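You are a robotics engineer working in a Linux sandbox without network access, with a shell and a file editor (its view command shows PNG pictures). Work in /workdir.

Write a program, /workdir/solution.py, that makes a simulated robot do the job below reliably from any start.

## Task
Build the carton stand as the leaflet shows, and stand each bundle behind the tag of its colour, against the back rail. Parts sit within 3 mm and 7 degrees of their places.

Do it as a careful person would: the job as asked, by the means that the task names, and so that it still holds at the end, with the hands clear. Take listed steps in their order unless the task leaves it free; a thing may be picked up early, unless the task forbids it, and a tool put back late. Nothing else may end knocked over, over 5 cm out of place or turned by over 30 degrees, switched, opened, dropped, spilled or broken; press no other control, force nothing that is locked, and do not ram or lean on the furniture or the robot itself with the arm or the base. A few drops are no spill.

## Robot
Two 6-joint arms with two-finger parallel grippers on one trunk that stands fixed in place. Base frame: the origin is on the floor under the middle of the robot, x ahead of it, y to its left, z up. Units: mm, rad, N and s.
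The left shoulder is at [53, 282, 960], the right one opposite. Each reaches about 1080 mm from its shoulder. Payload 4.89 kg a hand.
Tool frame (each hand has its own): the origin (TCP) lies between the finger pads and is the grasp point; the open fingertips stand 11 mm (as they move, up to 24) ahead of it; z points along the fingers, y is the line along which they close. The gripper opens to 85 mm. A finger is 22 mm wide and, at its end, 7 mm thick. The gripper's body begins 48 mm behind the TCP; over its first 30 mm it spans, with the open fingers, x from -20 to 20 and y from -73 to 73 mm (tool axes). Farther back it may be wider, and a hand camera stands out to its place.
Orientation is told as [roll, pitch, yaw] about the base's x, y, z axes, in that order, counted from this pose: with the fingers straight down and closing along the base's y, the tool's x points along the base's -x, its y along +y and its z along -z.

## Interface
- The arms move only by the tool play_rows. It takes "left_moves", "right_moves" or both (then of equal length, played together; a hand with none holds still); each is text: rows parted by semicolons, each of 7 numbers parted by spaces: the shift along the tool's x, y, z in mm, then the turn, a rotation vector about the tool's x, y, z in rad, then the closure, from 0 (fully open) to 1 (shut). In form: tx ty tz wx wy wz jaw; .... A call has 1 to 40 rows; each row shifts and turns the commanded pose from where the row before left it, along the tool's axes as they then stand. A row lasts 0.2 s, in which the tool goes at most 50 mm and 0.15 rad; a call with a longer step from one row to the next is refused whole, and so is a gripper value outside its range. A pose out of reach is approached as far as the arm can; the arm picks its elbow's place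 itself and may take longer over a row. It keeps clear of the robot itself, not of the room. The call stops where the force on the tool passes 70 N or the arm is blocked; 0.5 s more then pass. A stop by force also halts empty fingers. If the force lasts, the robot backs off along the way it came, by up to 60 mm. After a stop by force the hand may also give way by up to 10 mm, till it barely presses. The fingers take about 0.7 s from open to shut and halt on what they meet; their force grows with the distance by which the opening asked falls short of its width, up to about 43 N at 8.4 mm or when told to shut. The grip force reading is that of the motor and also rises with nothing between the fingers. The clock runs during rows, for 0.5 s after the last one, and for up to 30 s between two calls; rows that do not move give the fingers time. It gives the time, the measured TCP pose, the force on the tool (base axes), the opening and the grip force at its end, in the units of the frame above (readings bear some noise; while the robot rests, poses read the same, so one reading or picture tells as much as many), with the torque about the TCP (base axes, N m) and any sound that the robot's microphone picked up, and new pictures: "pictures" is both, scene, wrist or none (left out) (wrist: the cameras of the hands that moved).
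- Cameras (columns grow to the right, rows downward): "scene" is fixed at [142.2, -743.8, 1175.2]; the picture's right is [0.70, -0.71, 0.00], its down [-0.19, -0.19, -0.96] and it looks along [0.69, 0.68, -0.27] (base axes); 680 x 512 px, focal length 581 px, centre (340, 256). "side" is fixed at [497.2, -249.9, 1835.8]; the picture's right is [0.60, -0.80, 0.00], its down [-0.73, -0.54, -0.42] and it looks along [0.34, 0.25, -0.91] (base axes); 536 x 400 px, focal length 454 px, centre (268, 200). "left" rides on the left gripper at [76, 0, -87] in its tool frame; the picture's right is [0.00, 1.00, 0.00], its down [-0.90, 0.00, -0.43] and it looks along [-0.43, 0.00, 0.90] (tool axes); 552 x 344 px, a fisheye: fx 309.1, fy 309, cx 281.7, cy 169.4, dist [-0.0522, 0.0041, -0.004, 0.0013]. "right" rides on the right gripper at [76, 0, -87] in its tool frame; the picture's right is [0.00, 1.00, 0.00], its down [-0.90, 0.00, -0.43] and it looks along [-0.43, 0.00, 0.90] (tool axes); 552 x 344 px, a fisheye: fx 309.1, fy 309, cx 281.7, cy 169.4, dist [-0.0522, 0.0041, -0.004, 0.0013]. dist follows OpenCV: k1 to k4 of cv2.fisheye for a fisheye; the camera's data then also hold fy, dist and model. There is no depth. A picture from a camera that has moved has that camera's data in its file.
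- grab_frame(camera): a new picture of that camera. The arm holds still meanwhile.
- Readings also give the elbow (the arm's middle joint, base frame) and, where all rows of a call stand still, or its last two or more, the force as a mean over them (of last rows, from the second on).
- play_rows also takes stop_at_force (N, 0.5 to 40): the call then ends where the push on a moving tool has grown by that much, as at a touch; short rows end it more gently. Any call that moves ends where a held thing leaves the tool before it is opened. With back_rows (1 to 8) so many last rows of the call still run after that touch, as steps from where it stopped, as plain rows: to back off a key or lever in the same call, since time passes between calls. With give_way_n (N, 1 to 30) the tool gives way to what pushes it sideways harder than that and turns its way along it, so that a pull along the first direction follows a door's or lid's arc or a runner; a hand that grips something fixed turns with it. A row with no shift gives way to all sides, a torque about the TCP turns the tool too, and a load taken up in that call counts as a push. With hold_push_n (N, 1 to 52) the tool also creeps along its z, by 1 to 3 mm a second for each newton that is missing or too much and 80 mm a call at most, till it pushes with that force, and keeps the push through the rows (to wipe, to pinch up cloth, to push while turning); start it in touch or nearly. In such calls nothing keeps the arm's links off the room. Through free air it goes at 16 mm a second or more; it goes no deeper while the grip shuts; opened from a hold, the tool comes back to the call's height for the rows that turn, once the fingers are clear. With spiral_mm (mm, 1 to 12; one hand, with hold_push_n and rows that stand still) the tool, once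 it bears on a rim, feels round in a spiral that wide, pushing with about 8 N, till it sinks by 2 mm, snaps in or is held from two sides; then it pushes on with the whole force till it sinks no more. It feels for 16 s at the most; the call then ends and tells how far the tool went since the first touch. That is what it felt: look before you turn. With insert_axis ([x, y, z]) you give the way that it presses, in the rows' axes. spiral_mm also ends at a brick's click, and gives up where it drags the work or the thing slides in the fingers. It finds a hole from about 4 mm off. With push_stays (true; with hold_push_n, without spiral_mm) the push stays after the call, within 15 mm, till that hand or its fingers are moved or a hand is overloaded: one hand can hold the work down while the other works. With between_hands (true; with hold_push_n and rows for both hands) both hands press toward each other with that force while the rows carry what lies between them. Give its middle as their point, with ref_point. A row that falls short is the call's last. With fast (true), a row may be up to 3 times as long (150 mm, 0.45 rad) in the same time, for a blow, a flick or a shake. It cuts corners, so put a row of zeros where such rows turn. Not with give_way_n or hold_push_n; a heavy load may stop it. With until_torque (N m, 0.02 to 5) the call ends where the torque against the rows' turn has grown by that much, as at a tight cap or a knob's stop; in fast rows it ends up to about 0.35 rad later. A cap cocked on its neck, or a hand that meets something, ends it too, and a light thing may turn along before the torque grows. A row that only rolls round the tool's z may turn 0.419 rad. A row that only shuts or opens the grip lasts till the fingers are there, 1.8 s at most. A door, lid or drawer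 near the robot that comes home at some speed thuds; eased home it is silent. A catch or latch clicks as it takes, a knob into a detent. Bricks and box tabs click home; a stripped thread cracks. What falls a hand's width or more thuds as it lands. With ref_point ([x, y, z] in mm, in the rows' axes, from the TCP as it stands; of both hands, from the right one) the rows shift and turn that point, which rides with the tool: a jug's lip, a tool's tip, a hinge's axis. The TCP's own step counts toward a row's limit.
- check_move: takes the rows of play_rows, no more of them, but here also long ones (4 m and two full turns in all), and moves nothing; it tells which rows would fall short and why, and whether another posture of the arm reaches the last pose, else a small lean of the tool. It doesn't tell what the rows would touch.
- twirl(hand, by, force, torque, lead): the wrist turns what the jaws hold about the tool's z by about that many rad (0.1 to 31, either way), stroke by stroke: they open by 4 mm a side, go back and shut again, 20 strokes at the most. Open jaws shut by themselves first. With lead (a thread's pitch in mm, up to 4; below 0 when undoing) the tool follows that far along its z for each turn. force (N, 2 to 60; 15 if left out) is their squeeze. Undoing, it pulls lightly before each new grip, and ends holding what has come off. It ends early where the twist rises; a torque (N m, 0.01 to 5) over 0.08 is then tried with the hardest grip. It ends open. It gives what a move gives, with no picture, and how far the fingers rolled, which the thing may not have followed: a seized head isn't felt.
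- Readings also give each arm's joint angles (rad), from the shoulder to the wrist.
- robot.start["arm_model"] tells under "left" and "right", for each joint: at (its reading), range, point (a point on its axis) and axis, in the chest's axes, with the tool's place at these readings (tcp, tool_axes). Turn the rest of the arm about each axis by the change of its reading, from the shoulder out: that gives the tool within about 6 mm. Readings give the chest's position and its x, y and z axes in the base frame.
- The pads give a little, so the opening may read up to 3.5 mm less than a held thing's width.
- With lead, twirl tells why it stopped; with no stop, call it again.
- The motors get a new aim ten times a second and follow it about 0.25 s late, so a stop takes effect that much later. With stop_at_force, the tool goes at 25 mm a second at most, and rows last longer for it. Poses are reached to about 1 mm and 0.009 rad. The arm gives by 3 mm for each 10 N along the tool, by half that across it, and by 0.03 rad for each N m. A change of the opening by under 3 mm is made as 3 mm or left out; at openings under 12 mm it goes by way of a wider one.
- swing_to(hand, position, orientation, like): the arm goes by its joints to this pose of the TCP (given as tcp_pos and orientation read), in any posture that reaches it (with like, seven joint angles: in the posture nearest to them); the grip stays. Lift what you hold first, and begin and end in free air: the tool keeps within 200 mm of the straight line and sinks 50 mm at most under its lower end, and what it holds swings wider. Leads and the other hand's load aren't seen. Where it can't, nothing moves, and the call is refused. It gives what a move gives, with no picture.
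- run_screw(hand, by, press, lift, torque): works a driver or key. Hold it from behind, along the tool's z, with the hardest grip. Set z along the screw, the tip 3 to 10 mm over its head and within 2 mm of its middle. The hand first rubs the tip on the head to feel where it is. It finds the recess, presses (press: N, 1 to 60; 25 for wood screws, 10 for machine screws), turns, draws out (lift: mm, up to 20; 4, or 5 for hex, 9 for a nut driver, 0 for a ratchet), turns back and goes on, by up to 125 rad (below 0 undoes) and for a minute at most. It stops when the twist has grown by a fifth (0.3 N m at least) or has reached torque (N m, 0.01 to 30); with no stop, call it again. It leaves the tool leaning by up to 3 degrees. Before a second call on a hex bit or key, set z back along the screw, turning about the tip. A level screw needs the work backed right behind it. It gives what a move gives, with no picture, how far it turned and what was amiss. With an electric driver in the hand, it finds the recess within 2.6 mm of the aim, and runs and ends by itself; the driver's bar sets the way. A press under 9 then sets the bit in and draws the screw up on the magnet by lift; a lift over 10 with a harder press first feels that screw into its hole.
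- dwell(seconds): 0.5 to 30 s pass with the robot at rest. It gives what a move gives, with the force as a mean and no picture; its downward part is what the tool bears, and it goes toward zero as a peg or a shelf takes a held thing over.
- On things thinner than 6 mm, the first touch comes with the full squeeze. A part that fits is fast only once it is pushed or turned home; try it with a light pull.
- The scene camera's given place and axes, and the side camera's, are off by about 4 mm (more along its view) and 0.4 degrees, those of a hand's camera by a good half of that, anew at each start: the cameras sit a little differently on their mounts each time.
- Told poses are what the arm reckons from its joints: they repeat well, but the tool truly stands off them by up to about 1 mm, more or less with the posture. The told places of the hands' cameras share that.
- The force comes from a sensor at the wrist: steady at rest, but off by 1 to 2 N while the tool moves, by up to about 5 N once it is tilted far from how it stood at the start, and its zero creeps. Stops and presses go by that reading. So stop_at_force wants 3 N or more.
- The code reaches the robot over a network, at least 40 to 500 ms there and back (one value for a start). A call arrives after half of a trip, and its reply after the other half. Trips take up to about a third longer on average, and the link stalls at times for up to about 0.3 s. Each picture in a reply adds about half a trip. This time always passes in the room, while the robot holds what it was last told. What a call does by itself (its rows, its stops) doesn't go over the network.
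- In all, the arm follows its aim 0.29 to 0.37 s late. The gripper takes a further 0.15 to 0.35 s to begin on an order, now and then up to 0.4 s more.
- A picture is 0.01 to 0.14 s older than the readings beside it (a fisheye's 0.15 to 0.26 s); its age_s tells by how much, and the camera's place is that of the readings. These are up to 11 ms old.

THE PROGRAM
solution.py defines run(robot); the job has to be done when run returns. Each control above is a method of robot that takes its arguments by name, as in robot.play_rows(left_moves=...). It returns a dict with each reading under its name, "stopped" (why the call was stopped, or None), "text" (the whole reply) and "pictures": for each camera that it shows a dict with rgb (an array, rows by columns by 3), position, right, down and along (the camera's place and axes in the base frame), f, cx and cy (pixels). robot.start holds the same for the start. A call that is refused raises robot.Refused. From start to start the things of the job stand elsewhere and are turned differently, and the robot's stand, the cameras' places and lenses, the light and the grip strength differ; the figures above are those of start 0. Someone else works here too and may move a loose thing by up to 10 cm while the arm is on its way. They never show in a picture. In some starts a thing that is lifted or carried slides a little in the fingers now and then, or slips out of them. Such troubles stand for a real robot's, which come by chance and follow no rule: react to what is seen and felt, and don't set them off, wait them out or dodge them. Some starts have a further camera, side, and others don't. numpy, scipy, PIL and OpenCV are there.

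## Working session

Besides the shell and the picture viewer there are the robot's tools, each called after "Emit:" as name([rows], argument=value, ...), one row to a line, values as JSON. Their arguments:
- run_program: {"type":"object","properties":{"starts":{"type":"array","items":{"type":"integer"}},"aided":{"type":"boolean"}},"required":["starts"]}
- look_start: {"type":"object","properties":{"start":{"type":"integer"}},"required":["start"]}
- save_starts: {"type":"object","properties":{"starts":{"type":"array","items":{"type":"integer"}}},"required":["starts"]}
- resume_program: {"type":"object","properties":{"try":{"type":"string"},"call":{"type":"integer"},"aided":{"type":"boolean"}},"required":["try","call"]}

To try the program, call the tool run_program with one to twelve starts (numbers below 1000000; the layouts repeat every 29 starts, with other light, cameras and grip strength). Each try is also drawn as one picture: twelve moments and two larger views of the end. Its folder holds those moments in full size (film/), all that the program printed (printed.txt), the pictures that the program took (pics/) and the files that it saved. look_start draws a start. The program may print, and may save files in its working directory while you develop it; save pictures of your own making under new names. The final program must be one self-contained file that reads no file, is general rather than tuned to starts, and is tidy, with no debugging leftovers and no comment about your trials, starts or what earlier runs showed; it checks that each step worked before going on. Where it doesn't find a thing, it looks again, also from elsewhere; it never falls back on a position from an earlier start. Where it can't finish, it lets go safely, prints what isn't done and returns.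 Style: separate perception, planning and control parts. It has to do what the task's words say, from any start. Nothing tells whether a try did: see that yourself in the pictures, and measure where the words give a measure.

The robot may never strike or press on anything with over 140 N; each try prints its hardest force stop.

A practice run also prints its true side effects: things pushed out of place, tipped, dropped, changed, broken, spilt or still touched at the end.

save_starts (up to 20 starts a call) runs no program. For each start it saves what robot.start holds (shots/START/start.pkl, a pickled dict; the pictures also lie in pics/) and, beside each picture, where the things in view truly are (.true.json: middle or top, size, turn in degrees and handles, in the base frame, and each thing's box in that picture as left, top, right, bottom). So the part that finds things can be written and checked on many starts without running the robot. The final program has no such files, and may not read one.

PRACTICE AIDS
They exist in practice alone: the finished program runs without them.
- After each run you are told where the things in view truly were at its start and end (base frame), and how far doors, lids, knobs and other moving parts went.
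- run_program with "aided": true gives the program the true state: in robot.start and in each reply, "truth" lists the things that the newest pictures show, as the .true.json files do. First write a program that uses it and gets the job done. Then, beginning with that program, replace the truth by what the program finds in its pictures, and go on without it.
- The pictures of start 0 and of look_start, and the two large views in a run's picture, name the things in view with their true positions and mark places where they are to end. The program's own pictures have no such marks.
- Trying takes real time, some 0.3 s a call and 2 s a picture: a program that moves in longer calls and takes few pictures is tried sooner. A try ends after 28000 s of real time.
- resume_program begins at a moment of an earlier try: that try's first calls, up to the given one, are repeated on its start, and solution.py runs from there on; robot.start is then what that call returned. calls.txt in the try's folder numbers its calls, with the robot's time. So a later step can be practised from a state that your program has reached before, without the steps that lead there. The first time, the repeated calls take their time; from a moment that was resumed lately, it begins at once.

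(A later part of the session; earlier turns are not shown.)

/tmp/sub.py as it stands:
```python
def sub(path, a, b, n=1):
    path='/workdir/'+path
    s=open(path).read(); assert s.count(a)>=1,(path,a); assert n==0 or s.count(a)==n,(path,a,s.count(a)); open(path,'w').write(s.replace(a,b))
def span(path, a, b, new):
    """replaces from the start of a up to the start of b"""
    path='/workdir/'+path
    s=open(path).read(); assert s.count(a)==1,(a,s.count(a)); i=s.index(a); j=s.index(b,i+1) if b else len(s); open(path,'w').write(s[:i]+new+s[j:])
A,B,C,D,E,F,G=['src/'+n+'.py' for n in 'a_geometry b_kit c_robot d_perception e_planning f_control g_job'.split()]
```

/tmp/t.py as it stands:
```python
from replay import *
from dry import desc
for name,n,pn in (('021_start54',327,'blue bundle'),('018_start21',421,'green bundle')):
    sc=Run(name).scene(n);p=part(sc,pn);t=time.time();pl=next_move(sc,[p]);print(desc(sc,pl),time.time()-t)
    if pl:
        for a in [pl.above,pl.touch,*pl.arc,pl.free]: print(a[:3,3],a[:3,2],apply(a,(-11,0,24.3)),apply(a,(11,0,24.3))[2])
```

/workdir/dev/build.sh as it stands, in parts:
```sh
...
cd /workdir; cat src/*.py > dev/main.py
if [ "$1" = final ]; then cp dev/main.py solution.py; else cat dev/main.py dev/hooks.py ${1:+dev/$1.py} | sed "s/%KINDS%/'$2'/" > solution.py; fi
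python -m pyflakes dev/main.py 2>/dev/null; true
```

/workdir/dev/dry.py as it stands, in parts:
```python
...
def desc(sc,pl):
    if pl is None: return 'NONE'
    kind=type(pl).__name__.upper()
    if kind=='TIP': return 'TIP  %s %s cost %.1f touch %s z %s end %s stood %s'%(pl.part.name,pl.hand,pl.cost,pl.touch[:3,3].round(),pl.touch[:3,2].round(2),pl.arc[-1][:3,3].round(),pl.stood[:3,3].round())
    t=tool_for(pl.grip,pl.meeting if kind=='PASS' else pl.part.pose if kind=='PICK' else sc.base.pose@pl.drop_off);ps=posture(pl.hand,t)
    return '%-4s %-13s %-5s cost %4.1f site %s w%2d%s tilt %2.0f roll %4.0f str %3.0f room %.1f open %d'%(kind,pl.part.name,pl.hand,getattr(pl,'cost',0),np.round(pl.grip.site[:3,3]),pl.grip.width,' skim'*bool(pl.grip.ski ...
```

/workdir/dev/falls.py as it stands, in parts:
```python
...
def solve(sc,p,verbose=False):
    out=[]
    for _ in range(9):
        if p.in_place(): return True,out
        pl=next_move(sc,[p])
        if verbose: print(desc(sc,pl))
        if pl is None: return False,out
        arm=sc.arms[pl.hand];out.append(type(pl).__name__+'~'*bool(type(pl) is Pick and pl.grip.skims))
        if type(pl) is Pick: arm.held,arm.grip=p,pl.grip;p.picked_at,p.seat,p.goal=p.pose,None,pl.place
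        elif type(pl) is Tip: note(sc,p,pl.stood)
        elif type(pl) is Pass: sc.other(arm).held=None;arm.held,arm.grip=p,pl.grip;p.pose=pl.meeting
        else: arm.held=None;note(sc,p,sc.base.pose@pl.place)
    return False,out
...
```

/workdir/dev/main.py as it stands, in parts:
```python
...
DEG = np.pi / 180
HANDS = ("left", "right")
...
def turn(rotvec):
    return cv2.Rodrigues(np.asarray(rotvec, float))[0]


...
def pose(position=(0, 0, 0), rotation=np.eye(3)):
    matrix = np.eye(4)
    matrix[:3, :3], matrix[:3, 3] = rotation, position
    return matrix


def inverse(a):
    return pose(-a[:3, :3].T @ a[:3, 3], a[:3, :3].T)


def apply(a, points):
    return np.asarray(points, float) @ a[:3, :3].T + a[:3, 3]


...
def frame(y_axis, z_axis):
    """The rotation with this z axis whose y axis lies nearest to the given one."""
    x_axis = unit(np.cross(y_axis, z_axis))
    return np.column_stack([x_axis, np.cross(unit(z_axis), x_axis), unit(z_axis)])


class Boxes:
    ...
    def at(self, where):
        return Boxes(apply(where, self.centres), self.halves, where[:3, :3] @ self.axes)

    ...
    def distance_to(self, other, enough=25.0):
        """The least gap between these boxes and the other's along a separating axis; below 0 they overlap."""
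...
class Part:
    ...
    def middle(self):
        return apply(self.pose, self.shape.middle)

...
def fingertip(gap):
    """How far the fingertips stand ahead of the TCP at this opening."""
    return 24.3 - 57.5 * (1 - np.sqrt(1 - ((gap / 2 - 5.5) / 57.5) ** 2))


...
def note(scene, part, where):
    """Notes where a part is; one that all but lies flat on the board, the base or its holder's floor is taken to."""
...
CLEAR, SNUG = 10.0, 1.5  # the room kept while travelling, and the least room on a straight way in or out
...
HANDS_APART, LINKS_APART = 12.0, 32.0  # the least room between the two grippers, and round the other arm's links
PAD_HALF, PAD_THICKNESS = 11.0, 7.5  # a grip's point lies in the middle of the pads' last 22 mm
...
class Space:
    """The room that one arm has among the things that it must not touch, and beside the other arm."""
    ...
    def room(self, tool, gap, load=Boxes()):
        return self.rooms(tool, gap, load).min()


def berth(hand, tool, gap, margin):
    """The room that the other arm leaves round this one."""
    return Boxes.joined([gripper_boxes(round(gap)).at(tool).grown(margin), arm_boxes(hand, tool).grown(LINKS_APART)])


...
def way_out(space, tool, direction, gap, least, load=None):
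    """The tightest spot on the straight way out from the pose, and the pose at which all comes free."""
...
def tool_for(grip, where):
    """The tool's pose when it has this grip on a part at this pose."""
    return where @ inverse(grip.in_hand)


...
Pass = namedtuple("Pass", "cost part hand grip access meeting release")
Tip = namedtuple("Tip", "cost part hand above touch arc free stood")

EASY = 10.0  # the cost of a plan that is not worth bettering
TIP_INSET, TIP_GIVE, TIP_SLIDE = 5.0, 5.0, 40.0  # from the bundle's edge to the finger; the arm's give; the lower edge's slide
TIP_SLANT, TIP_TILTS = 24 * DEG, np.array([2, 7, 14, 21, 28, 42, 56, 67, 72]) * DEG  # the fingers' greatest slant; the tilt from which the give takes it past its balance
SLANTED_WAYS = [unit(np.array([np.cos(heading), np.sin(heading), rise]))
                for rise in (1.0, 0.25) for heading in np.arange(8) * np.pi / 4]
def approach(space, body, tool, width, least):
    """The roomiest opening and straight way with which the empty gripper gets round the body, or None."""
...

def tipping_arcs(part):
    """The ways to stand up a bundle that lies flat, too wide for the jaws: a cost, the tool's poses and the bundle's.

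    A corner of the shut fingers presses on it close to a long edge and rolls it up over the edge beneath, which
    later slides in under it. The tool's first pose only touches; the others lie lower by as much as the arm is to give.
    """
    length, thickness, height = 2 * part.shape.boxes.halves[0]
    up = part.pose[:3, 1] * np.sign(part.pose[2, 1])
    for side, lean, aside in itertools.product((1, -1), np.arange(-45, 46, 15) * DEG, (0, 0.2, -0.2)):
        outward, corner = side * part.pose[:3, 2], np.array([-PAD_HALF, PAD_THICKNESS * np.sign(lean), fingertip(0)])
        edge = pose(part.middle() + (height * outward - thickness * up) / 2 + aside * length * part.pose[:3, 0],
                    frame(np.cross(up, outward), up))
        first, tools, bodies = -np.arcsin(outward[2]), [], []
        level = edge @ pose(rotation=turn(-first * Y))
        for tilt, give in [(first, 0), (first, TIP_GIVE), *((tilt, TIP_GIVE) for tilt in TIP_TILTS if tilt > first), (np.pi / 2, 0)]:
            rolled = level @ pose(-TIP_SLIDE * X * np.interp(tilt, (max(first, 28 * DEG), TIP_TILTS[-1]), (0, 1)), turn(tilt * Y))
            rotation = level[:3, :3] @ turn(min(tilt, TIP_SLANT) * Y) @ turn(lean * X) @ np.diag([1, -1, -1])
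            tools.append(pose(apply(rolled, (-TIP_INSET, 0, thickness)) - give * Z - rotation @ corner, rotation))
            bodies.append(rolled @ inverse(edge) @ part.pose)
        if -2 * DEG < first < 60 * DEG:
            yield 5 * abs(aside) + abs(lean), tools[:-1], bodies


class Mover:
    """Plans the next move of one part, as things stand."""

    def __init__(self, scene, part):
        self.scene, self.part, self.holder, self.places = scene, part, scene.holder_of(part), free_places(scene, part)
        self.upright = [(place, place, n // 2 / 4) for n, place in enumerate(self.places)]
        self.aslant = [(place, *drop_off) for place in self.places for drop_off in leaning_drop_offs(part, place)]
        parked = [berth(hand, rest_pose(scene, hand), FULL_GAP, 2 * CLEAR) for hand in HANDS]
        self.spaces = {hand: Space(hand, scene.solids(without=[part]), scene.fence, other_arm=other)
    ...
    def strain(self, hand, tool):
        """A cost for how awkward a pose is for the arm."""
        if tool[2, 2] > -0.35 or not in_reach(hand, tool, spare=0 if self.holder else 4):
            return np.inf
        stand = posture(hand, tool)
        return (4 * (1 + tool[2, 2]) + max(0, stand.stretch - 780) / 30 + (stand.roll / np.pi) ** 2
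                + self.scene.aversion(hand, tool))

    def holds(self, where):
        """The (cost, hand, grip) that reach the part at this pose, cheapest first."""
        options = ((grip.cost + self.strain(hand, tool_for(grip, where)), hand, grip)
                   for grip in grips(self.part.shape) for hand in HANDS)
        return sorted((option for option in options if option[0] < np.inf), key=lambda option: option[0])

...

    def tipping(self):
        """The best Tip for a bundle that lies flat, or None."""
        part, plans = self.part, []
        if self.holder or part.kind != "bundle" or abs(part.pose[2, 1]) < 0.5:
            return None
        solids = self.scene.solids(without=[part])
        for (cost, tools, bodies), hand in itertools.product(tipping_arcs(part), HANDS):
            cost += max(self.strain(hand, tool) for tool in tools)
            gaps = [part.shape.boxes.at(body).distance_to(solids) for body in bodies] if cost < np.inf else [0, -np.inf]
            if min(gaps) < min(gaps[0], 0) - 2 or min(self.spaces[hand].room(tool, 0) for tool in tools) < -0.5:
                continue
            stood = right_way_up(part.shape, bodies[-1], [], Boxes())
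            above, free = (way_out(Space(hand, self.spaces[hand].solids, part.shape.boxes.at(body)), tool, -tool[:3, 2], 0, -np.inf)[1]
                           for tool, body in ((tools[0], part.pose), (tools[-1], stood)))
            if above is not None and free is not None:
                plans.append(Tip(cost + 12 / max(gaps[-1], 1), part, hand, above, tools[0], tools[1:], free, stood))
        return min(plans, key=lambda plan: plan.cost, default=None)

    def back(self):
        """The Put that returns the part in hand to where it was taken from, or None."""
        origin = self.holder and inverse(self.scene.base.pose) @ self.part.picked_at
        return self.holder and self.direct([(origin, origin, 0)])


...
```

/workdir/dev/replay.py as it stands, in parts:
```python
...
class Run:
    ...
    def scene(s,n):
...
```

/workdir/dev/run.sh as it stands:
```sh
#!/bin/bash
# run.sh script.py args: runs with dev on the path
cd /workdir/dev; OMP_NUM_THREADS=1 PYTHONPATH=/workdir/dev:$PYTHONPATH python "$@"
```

```bash
cd /workdir; cat > /tmp/p.py <<'EOF'
from sub import *
span(E,"def tipping_arcs(part):","class Mover:",'''def tipping_arcs(part):
    """The ways to raise one side of a bundle that lies flat, too wide for the jaws: a cost, the tool's poses and the bundle's.

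    A corner of the shut fingers presses on it close to a long edge and rolls it up over the edge beneath.
    """
    length, thickness, height = 2 * part.shape.boxes.halves[0]
    up = part.pose[:3, 1] * np.sign(part.pose[2, 1])
    for side, slant, lean in itertools.product((1, -1), (24, 0, -20), (0, 20, -20, 40, -40)):
        outward, corner = side * part.pose[:3, 2], np.array([-PAD_HALF, PAD_THICKNESS * np.sign(lean), fingertip(0)])
        edge = pose(part.middle() + (height * outward - thickness * up) / 2, frame(np.cross(up, outward), up))
        first, tools, bodies = -np.arcsin(outward[2]), [], []
        level = edge @ pose(rotation=turn(-first * Y))
        for tilt in np.linspace(first, TIP_TILT, 7):
            rolled = level @ pose(rotation=turn(tilt * Y))
            rotation = level[:3, :3] @ turn(min(tilt, slant * DEG) * Y) @ turn(lean * DEG * X) @ np.diag([1, -1, -1])
            tools.append(pose(apply(rolled, (-TIP_INSET, 0, thickness)) - rotation @ corner, rotation))
            bodies.append(rolled @ inverse(edge) @ part.pose)
        if -2 * DEG < first < TIP_TILT:
            yield abs(lean) * DEG, tools, bodies


''')
span(E,"TIP_INSET, TIP_GIVE","SLANTED_WAYS = [",'''TIP_INSET, TIP_TILT = 5.0, 38 * DEG  # from a bundle's edge to the finger that tips it; the tilt up to which its foot holds
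''')
span(E,"    def tipping(self):","    def back(self):",'''    def tipping(self):
        """The Tip by which one hand raises a bundle that lies flat and the other takes it; or None."""
        part, options = self.part, []
        if self.holder or part.kind != "bundle" or abs(part.pose[2, 1]) < 0.5:
            return None
        solids, boxes = self.scene.solids(without=[part]), part.shape.boxes
        for (cost, tools, bodies), hand in itertools.product(tipping_arcs(part), HANDS):
            cost += max(self.strain(hand, tool) for tool in tools)
            if cost < np.inf and min(self.spaces[hand].room(tool, 0) for tool in tools) > SNUG:
                gaps = [boxes.at(body).distance_to(solids) for body in bodies]
                options += [(cost, hand, tools, bodies[-1])] if min(gaps) > min(gaps[0], 0) - 2 else []
        for cost, hand, tools, tilted in sorted(options, key=lambda option: option[0]):
            above = way_out(Space(hand, self.spaces[hand].solids, boxes.at(part.pose)), tools[0], -tools[0][:3, 2], 0, -np.inf)[1]
            beside = berth(hand, tools[-1], 0, HANDS_APART / 2)
            for extra, taker, grip in self.holds(tilted) if above is not None else ():
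                space, tool = Space(taker, self.spaces[taker].solids, other_arm=beside), tool_for(grip, tilted)
                if taker != hand and space.room(tool, grip.width + 10) > 4:
                    access, alone = approach(space, boxes.at(tilted), tool, grip.width, 4), self.access(taker, grip, tilted)
                    if access and alone:
                        return Tip(cost + extra, part, taker, grip, access._replace(lifted=alone.lifted), self.places[0], above, tools, tilted)
        return None

''')
sub(E,'"cost part hand above touch arc free stood"','"cost part hand grip access place above arc tilted"')
for f in ('dev/hooks.py','dev/dry.py'):
    span(f,"    if kind=='TIP'","    t=tool_for",'''    if kind=='TIP': return 'TIP  %s taker %s cost %.1f touch %s z %s site %s taker z %s room %.1f'%(pl.part.name,pl.hand,pl.cost,pl.arc[0][:3,3].round(),pl.arc[-1][:3,2].round(2),pl.grip.site[:3,3].round(),tool_for(pl.grip,pl.tilted)[:3,2].round(2),pl.access.room)
''')
sub('dev/falls.py',"        elif type(pl) is Tip: note(sc,p,pl.stood)\n","        elif type(pl) is Tip: arm.held,arm.grip=p,pl.grip;p.pose=p.picked_at=pl.tilted\n")
EOF
cd dev; ./run.sh /tmp/p.py && ./build.sh; sed -i '/if pl:/,$d' /tmp/t.py; ./run.sh /tmp/t.py; FLATS=1 timeout 500 ./run.sh falls.py bundle 0 30
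```

```text
TIP  blue bundle taker left cost 5.5 touch [ 806. -318.  817.] z [-0. -0. -1.] site [60.  0. 55.] taker z [ 0.7  -0.54 -0.47] room 6.6 0.9478833675384521
TIP  green bundle taker left cost 6.8 touch [ 809. -337.  816.] z [ 0.  0. -1.] site [50.  0. 76.] taker z [ 0.77 -0.5  -0.4 ] room 7.2 1.026698112487793
0 L 24 green bundle seated 11 uv [ -15. -212.   -5.] up [ 0.  1. -0.] yaw -0 False [] 1s
1 L 13 green bundle seated 10 uv [-116.   93.   -5.] up [0. 1. 0.] yaw 15 False [] 1s
2 L 24 blue bundle seated 11 uv [  49. -255.   -5.] up [0. 1. 0.] yaw -4 False [] 1s
3 L 23 green bundle seated 10 uv [ 52. -23.  17.] up [-0.  1. -0.] yaw 4 False [] 1s
5 L 19 red bundle seated 11 uv [  93. -291.   -5.] up [0. 1. 0.] yaw 29 False [] 1s
6 L 12 red bundle seated 11 uv [ 33. -97.  17.] up [-0.  1. -0.] yaw -31 False [] 1s
7 L 27 red bundle seated 12 uv [  26. -223.   -5.] up [ 0.  1. -0.] yaw -2 False [] 2s
9 L 12 blue bundle seated 10 uv [  -1. -101.   17.] up [0. 1. 0.] yaw -27 False [] 1s
10 L 22 blue bundle seated 13 uv [ -11. -309.   -5.] up [-0.  1. -0.] yaw 15 False [] 2s
11 L 3 orange bundle seated 12 uv [ -32. -147.   -5.] up [0. 1. 0.] yaw 7 False [] 1s
12 L 17 blue bundle seated 10 uv [  -8. -206.   -5.] up [0. 1. 0.] yaw -5 False [] 1s
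13 L 25 blue bundle seated 13 uv [  47. -255.   -5.] up [ 0.  1. -0.] yaw -9 False [] 1s
14 L 4 green bundle seated 10 uv [19. 14. 17.] up [0. 1. 0.] yaw 1 False [] 1s
15 L 27 orange bundle seated 10 uv [ 124. -227.   -5.] up [ 0.  1. -0.] yaw 25 False [] 1s
19 L 17 blue bundle seated 11 uv [  33. -370.   -5.] up [0. 1. 0.] yaw -4 False [] 1s
21 L 8 red bundle seated 12 uv [  -9. -315.   -5.] up [ 0.  1. -0.] yaw -4 False [] 2s
24 L 11 blue bundle seated 12 uv [ -42. -355.   -5.] up [0. 1. 0.] yaw -23 False [] 1s
25 L 14 blue bundle seated 10 uv [ -40. -105.   17.] up [0. 1. 0.] yaw 31 False [] 1s
26 L 24 red bundle seated 11 uv [  34. -213.   -5.] up [ 0.  1. -0.] yaw 7 False [] 1s
29 L 27 red bundle seated 10 uv [  37. -178.   -5.] up [-0.  1. -0.] yaw -4 False [] 1s
bundle {'FAIL': 20, 'Tip Pass Put': 6, 'Tip Put': 2, 'Tip Put Pick Pass Put': 2}
```

```bash
cd /workdir; ls; ls old; wc -l src/*.py; diff -rq src old/src_021; cat dev/build.sh; cat dev/hooks.py
```

```text
dev
old
pics
runs
shots
solution.py
src
start0
src_011
src_013
src_016
src_017
src_019
src_020
src_021
   159 src/a_geometry.py
   184 src/b_kit.py
   172 src/c_robot.py
   648 src/d_perception.py
   559 src/e_planning.py
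   108 src/f_control.py
   349 src/g_job.py
  2179 total
Files src/e_planning.py and old/src_021/e_planning.py differ
Files src/g_job.py and old/src_021/g_job.py differ
#!/bin/bash
# build.sh [final | drop KINDS]: concatenates src into solution.py (with dev hooks unless final)
cd /workdir; cat src/*.py > dev/main.py
if [ "$1" = final ]; then cp dev/main.py solution.py; else cat dev/main.py dev/hooks.py ${1:+dev/$1.py} | sed "s/%KINDS%/'$2'/" > solution.py; fi
python -m pyflakes dev/main.py 2>/dev/null; true


# ---------------- dev hooks ----------------
import time as _t, pickle as _pk, traceback as _tb
np.set_printoptions(precision=2, suppress=True, linewidth=220)
def _P6(p): return None if p is None else np.r_[p[:3,3],rotvec_of(p[:3,:3])/DEG]
_S={'clock':0,'n':0,'views':0}
_LOG=open('log.txt','w')
def _log(*a,loud=False):
    print('[%3d %5.0fs]'%(_S['n'],_S['clock']),*a,flush=True,file=_LOG)
    if loud: print('[%3d]'%_S['n'],*a,flush=True)
_play=Driver.play
def _dplay(self,arm,poses,**o):
    t0=arm.tool
    try: r=_play(self,arm,poses,**o)
    except Trouble:
        r=_S['last'];_S['n']+=1;_log('   LOST in play',arm.hand,len(poses),'from',t0[:3,3],'at',arm.tool[:3,3],'gap',arm.gap,(r['stopped'] or '')[:70],loud=True);raise
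    _S['clock']=r['clock'];_S['n']+=1
    e=twist_between(poses[-1],arm.tool)
    extra=[x for x in r['text'].split('\n') if not x.startswith(('left_','right_','chest','clock','left joints','right joints','stopped')) and x.strip()]
    _log('   play',arm.hand,len(poses),o or '','at',arm.tool[:3,3],'err',np.r_[e[:3],e[3:]/DEG],'F',arm.force,'gap',arm.gap,r[arm.hand+'_grip_force'],(r['stopped'] or '')[:130],extra or '',loud=bool(not o and (r['stopped'] or np.linalg.norm(e[:3])>6)))
    return r
Driver.play=_dplay
_look=Driver.look
def _dlook(self,arm):
    v=_look(self,arm);_S['n']+=1;v.n=_S['n']
    sc=_S['job'].scene
    _S.setdefault('snaps',{})[v.n]=dict(hand=arm.hand,arms={h:(a.tool,a.gap,a.camera_fix) for h,a in sc.arms.items()},parts={p.name:(p.pose,sc.level,p.seat,(p.holder.centres,p.holder.halves,p.holder.axes)) for p in sc.parts},
        more={p.name:(p.goal,p.picked_at,p.lost_at) for p in sc.parts},held={h:(a.held.name,tuple(a.grip)) for h,a in sc.arms.items() if a.held},spread=sc.spread,stock=sc.taken_stock)
    return v
Driver.look=_dlook
_fit=fit
def fit(views,items,others,reaches,mounts=None):
    r=_fit(views,items,others,reaches,mounts)
    if mounts is not None or (len(items)>1 or r[0].support>0.75) and _S["n"]>3:
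        for it,f in list(zip(items,r))[:1]+list(zip(items,r))[1:][-1:]:
            if it.rides: continue
            d=twist_between(it.guess,f.pose)
            _log('   fit',it.shape.kind,it.shape.tint,[getattr(v,'n',0) for v in views],'sup %.2f n %d'%(f.support,f.count),'moved',np.r_[d[:3],d[3:]/DEG],'to',f.pose[:3,3])
    if mounts: _log('mounts',{h:_P6(m) for h,m in mounts.items()})
    return r
def _wrap(cls,name,before=None,after=None):
    f=getattr(cls,name)
    def g(self,*a,**k):
        if before: before(self,*a,**k)
        r=f(self,*a,**k)
        if after: after(self,r,*a,**k)
        return r
    setattr(cls,name,g)
def _desc(sc,pl):
    if pl is None: return 'NONE'
    kind=type(pl).__name__.upper()
    if kind=='TIP': return 'TIP  %s taker %s cost %.1f touch %s z %s site %s taker z %s room %.1f'%(pl.part.name,pl.hand,pl.cost,pl.arc[0][:3,3].round(),pl.arc[-1][:3,2].round(2),pl.grip.site[:3,3].round(),tool_for(pl.grip,pl.tilted)[:3,2].round(2),pl.access.room)
    t=tool_for(pl.grip,pl.meeting if kind=='PASS' else pl.part.pose if kind=='PICK' else sc.base.pose@pl.drop_off);ps=posture(pl.hand,t)
    return '%-4s %-13s %-5s cost %4.1f site %s w%2d%s tilt %2.0f roll %4.0f str %3.0f room %.1f open %d'%(kind,pl.part.name,pl.hand,getattr(pl,'cost',0),np.round(pl.grip.site[:3,3]),pl.grip.width,' skim'*bool(pl.grip.skims),np.arccos(-t[2,2])/DEG,ps.roll/DEG,ps.stretch,pl.access.room,pl.access.opening)+(' lean %.0f'%(np.arccos(min(1,pl.drop_off[2,2]))/DEG) if kind=='PUT' else ' at %s'%t[:3,3].round())
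_next=next_move
def next_move(sc,due):
    t=_t.process_time();pl=_next(sc,due);_log(_desc(sc,pl),'cpu %.1f'%(_t.process_time()-t),loud=pl is None or type(pl) in (Pass,Tip) or pl.grip.cost>5.9);return pl
def _dump(self,*a,**k):
    for p in self.scene.parts: _log('PART',p.name,_P6(p.pose),'seat' if p.seat is not None else '','OK' if p.seat is not None and p.in_place() else '')
_wrap(Job,'survey',after=_dump)
def _seat(self,r,plan):
    p=plan.part
    if self.scene.holder_of(p): return _log('REPLAN',p.name,loud=True)
    if p.seat is None: return _log('NOT SEATED',p.name,_P6(p.pose),loud=True)
    pl=min(p.places,key=lambda q:sum(gap_between(q,p.seat)));d=twist_between(pl,p.seat)
    _log('SEAT',p.name,np.r_[d[:3],d[3:]/DEG],'base',_P6(self.scene.base.pose),'' if p.in_place() else 'OFF',loud=not p.in_place())
_wrap(Job,'put',after=_seat)
_wrap(Job,'lower',after=lambda self,r,arm,plan,feeling:r or _log('LOWER FAILED',plan.part.name,loud=True))
_wrap(Job,'__init__',after=lambda self,r,*a:_S.update(job=self))
_Tinit=Trouble.__init__
def _tinit(self,*a):
    _Tinit(self,*a);_log('TROUBLE',*a)
Trouble.__init__=_tinit
_run=run
def run(robot):
    try: _run(robot)
    except Exception: _tb.print_exc(file=__import__('sys').stdout)
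    finally:
        _pk.dump(_S.get('snaps'),open('snaps.pkl','wb'));_log('END cpu %.0f clock %.0f'%(_t.process_time(),_S['clock']),loud=True)

_read=Driver.read
def _dread(self,reply):
    _S['last']=reply;_read(self,reply)
Driver.read=_dread
```

```bash
cd /workdir; diff -u old/src_021/e_planning.py src/e_planning.py; diff -u old/src_021/g_job.py src/g_job.py; diff -u old/src_021/f_control.py src/f_control.py
```

```text
--- old/src_021/e_planning.py	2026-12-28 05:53:27.004348415 +0000
+++ src/e_planning.py	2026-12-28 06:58:38.652450956 +0000
@@ -6,7 +6,7 @@
 CLEAR, SNUG = 10.0, 1.5  # the room kept while travelling, and the least room on a straight way in or out
 SLIDE, SAG = 4.0, 22.0  # by so much a load may have slid in the fingers unseen: to any side, and farther down
 HANDS_APART, LINKS_APART = 12.0, 32.0  # the least room between the two grippers, and round the other arm's links
-PAD_HALF = 11.0  # a grip's point lies this far from the pads' tips and sides
+PAD_HALF, PAD_THICKNESS = 11.0, 7.5  # a grip's point lies in the middle of the pads' last 22 mm
 SKIM = 1.7  # the room between the fingertips and the level of a part's underside
 SIGHT = turn(-13 * DEG * Y) @ Z  # the middle of what the camera sees past the fingers, in tool axes
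 
@@ -206,8 +206,10 @@
 Pick = namedtuple("Pick", "cost part hand grip access place")
 Put = namedtuple("Put", "cost part hand grip access place drop_off")
 Pass = namedtuple("Pass", "cost part hand grip access meeting release")
+Tip = namedtuple("Tip", "cost part hand grip access place above arc tilted")
 
 EASY = 10.0  # the cost of a plan that is not worth bettering
+TIP_INSET, TIP_TILT = 5.0, 38 * DEG  # from a bundle's edge to the finger that tips it; the tilt up to which its foot holds
 SLANTED_WAYS = [unit(np.array([np.cos(heading), np.sin(heading), rise]))
                 for rise in (1.0, 0.25) for heading in np.arange(8) * np.pi / 4]
 
@@ -252,6 +254,27 @@
     return [where for _, where in sorted(rated, key=lambda pair: pair[0])]
 
 
+def tipping_arcs(part):
+    """The ways to raise one side of a bundle that lies flat, too wide for the jaws: a cost, the tool's poses and the bundle's.
+
+    A corner of the shut fingers presses on it close to a long edge and rolls it up over the edge beneath.
+    """
+    length, thickness, height = 2 * part.shape.boxes.halves[0]
+    up = part.pose[:3, 1] * np.sign(part.pose[2, 1])
+    for side, slant, lean in itertools.product((1, -1), (24, 0, -20), (0, 20, -20, 40, -40)):
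+        outward, corner = side * part.pose[:3, 2], np.array([-PAD_HALF, PAD_THICKNESS * np.sign(lean), fingertip(0)])
+        edge = pose(part.middle() + (height * outward - thickness * up) / 2, frame(np.cross(up, outward), up))
+        first, tools, bodies = -np.arcsin(outward[2]), [], []
+        level = edge @ pose(rotation=turn(-first * Y))
+        for tilt in np.linspace(first, TIP_TILT, 7):
+            rolled = level @ pose(rotation=turn(tilt * Y))
+            rotation = level[:3, :3] @ turn(min(tilt, slant * DEG) * Y) @ turn(lean * DEG * X) @ np.diag([1, -1, -1])
+            tools.append(pose(apply(rolled, (-TIP_INSET, 0, thickness)) - rotation @ corner, rotation))
+            bodies.append(rolled @ inverse(edge) @ part.pose)
+        if -2 * DEG < first < TIP_TILT:
+            yield abs(lean) * DEG, tools, bodies
+
+
 class Mover:
     """Plans the next move of one part, as things stand."""
 
@@ -409,6 +432,28 @@
                     return plans[-1]
         return plans[0] if plans else None
 
+    def tipping(self):
+        """The Tip by which one hand raises a bundle that lies flat and the other takes it; or None."""
+        part, options = self.part, []
+        if self.holder or part.kind != "bundle" or abs(part.pose[2, 1]) < 0.5:
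+            return None
+        solids, boxes = self.scene.solids(without=[part]), part.shape.boxes
+        for (cost, tools, bodies), hand in itertools.product(tipping_arcs(part), HANDS):
+            cost += max(self.strain(hand, tool) for tool in tools)
+            if cost < np.inf and min(self.spaces[hand].room(tool, 0) for tool in tools) > SNUG:
+                gaps = [boxes.at(body).distance_to(solids) for body in bodies]
+                options += [(cost, hand, tools, bodies[-1])] if min(gaps) > min(gaps[0], 0) - 2 else []
+        for cost, hand, tools, tilted in sorted(options, key=lambda option: option[0]):
+            above = way_out(Space(hand, self.spaces[hand].solids, boxes.at(part.pose)), tools[0], -tools[0][:3, 2], 0, -np.inf)[1]
+            beside = berth(hand, tools[-1], 0, HANDS_APART / 2)
+            for extra, taker, grip in self.holds(tilted) if above is not None else ():
+                space, tool = Space(taker, self.spaces[taker].solids, other_arm=beside), tool_for(grip, tilted)
+                if taker != hand and space.room(tool, grip.width + 10) > 4:
+                    access, alone = approach(space, boxes.at(tilted), tool, grip.width, 4), self.access(taker, grip, tilted)
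+                    if access and alone:
+                        return Tip(cost + extra, part, taker, grip, access._replace(lifted=alone.lifted), self.places[0], above, tools, tilted)
+        return None
+
     def back(self):
         """The Put that returns the part in hand to where it was taken from, or None."""
         origin = self.holder and inverse(self.scene.base.pose) @ self.part.picked_at
@@ -440,7 +485,7 @@
     movers = [Mover(scene, part) for part in due]
     groups = [[mover] for mover in movers if mover.part.picked_at is not None]
     groups.append([mover for mover in movers if mover.part.picked_at is None])
-    means = (Mover.to_first_place, Mover.to_other_place, Mover.leaning, Mover.by_both_hands, Mover.aside, Mover.back)
+    means = (Mover.to_first_place, Mover.to_other_place, Mover.leaning, Mover.by_both_hands, Mover.aside, Mover.tipping, Mover.back)
     for group, plan_for in itertools.product(groups, means):
         plans = []
         for plan in filter(None, map(plan_for, group)):
--- old/src_021/g_job.py	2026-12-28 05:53:27.004330955 +0000
+++ src/g_job.py	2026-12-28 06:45:08.887177144 +0000
@@ -133,6 +133,11 @@
         finally:
             scene.fence_in()
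 
+    def recheck(self, arm, part):
+        track(self.scene, part, [self.driver.look(arm)])
+        if part.pose is None:
+            raise Trouble(f"the {part.name} is not where it was thought to be")
+
     def watch(self, part, watcher, passing):
         """Places the free hand where it sees the base and the part."""
         poses = watching_poses(self.scene, watcher, part, passing)
@@ -183,9 +188,7 @@
         self.travel(arm, access.free)
         driver.set_gap(arm, access.opening)
         if part.seat is None:
-            track(scene, part, [driver.look(arm)])
-        if part.pose is None:
-            raise Trouble(f"the {part.name} is no longer where it was")
+            self.recheck(arm, part)
         if not close(planned, part.pose, 4, 4 * DEG):
             return
         correction, tool = part.pose @ inverse(planned), tool_for(plan.grip, part.pose)
@@ -201,6 +204,28 @@
             scene.shun(arm.hand, tool)
             raise Trouble(f"the {part.name} did not come free: {stopped}")
 
+    def tip_up(self, plan):
+        """Rolls a bundle that lies flat up onto its edge, unless it has moved since the plan was made."""
+        scene, driver, part = self.scene, self.driver, plan.part
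+        arm, planned, down = scene.arms[plan.hand], part.pose, plan.touch[:3, 2]
+        if in_the_way(scene, arm, (plan.above, plan.touch, plan.arc[-1], plan.free)):
+            self.park(scene.other(arm))
+        self.travel(arm, plan.above)
+        driver.set_gap(arm, 0)
+        self.recheck(arm, part)
+        if not close(planned, part.pose, 2, 2 * DEG):
+            return
+        touched = driver.move(arm, [(shifted(plan.touch, -4 * down), CAREFUL), (shifted(plan.touch, 10 * down), CREEPING / 2)], guard=4)
+        scene.shun(arm.hand, plan.touch)
+        if not touched or not close(arm.tool, plan.touch, 10, 3 * DEG):
+            driver.move(arm, [(plan.above, CAREFUL)])
+            raise Trouble(f"the fingers did not come down on the {part.name}")
+        correction = (arm.tool - plan.touch)[:3, 3] @ down * down
+        driver.play(arm, [shifted(tool, correction) for tool in (plan.arc[0], plan.arc[0], *plan.arc)])
+        driver.move(arm, [(between(arm.tool, plan.free, 0.1), CREEPING / 2), (plan.free, CAREFUL)])
+        note(scene, part, plan.stood)
+        self.recheck(arm, part)
+
     def hand_over(self, plan):
         """Passes the held part to the other hand, unless it is seen to lie otherwise than planned."""
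         part, taker = plan.part, self.scene.arms[plan.hand]
@@ -274,7 +299,7 @@
             if plan is None or moves.count(plan.part) == MOST_MOVES:
                 raise Trouble(f"no hand gets the {(plan.part if plan else due[0]).name} to its place")
             moves.append(plan.part)
-            {Pick: self.pick, Pass: self.hand_over, Put: self.put}[type(plan)](plan)
+            {Pick: self.pick, Tip: self.tip_up, Pass: self.hand_over, Put: self.put}[type(plan)](plan)
         return bool(moves)
 
     def build(self):
```

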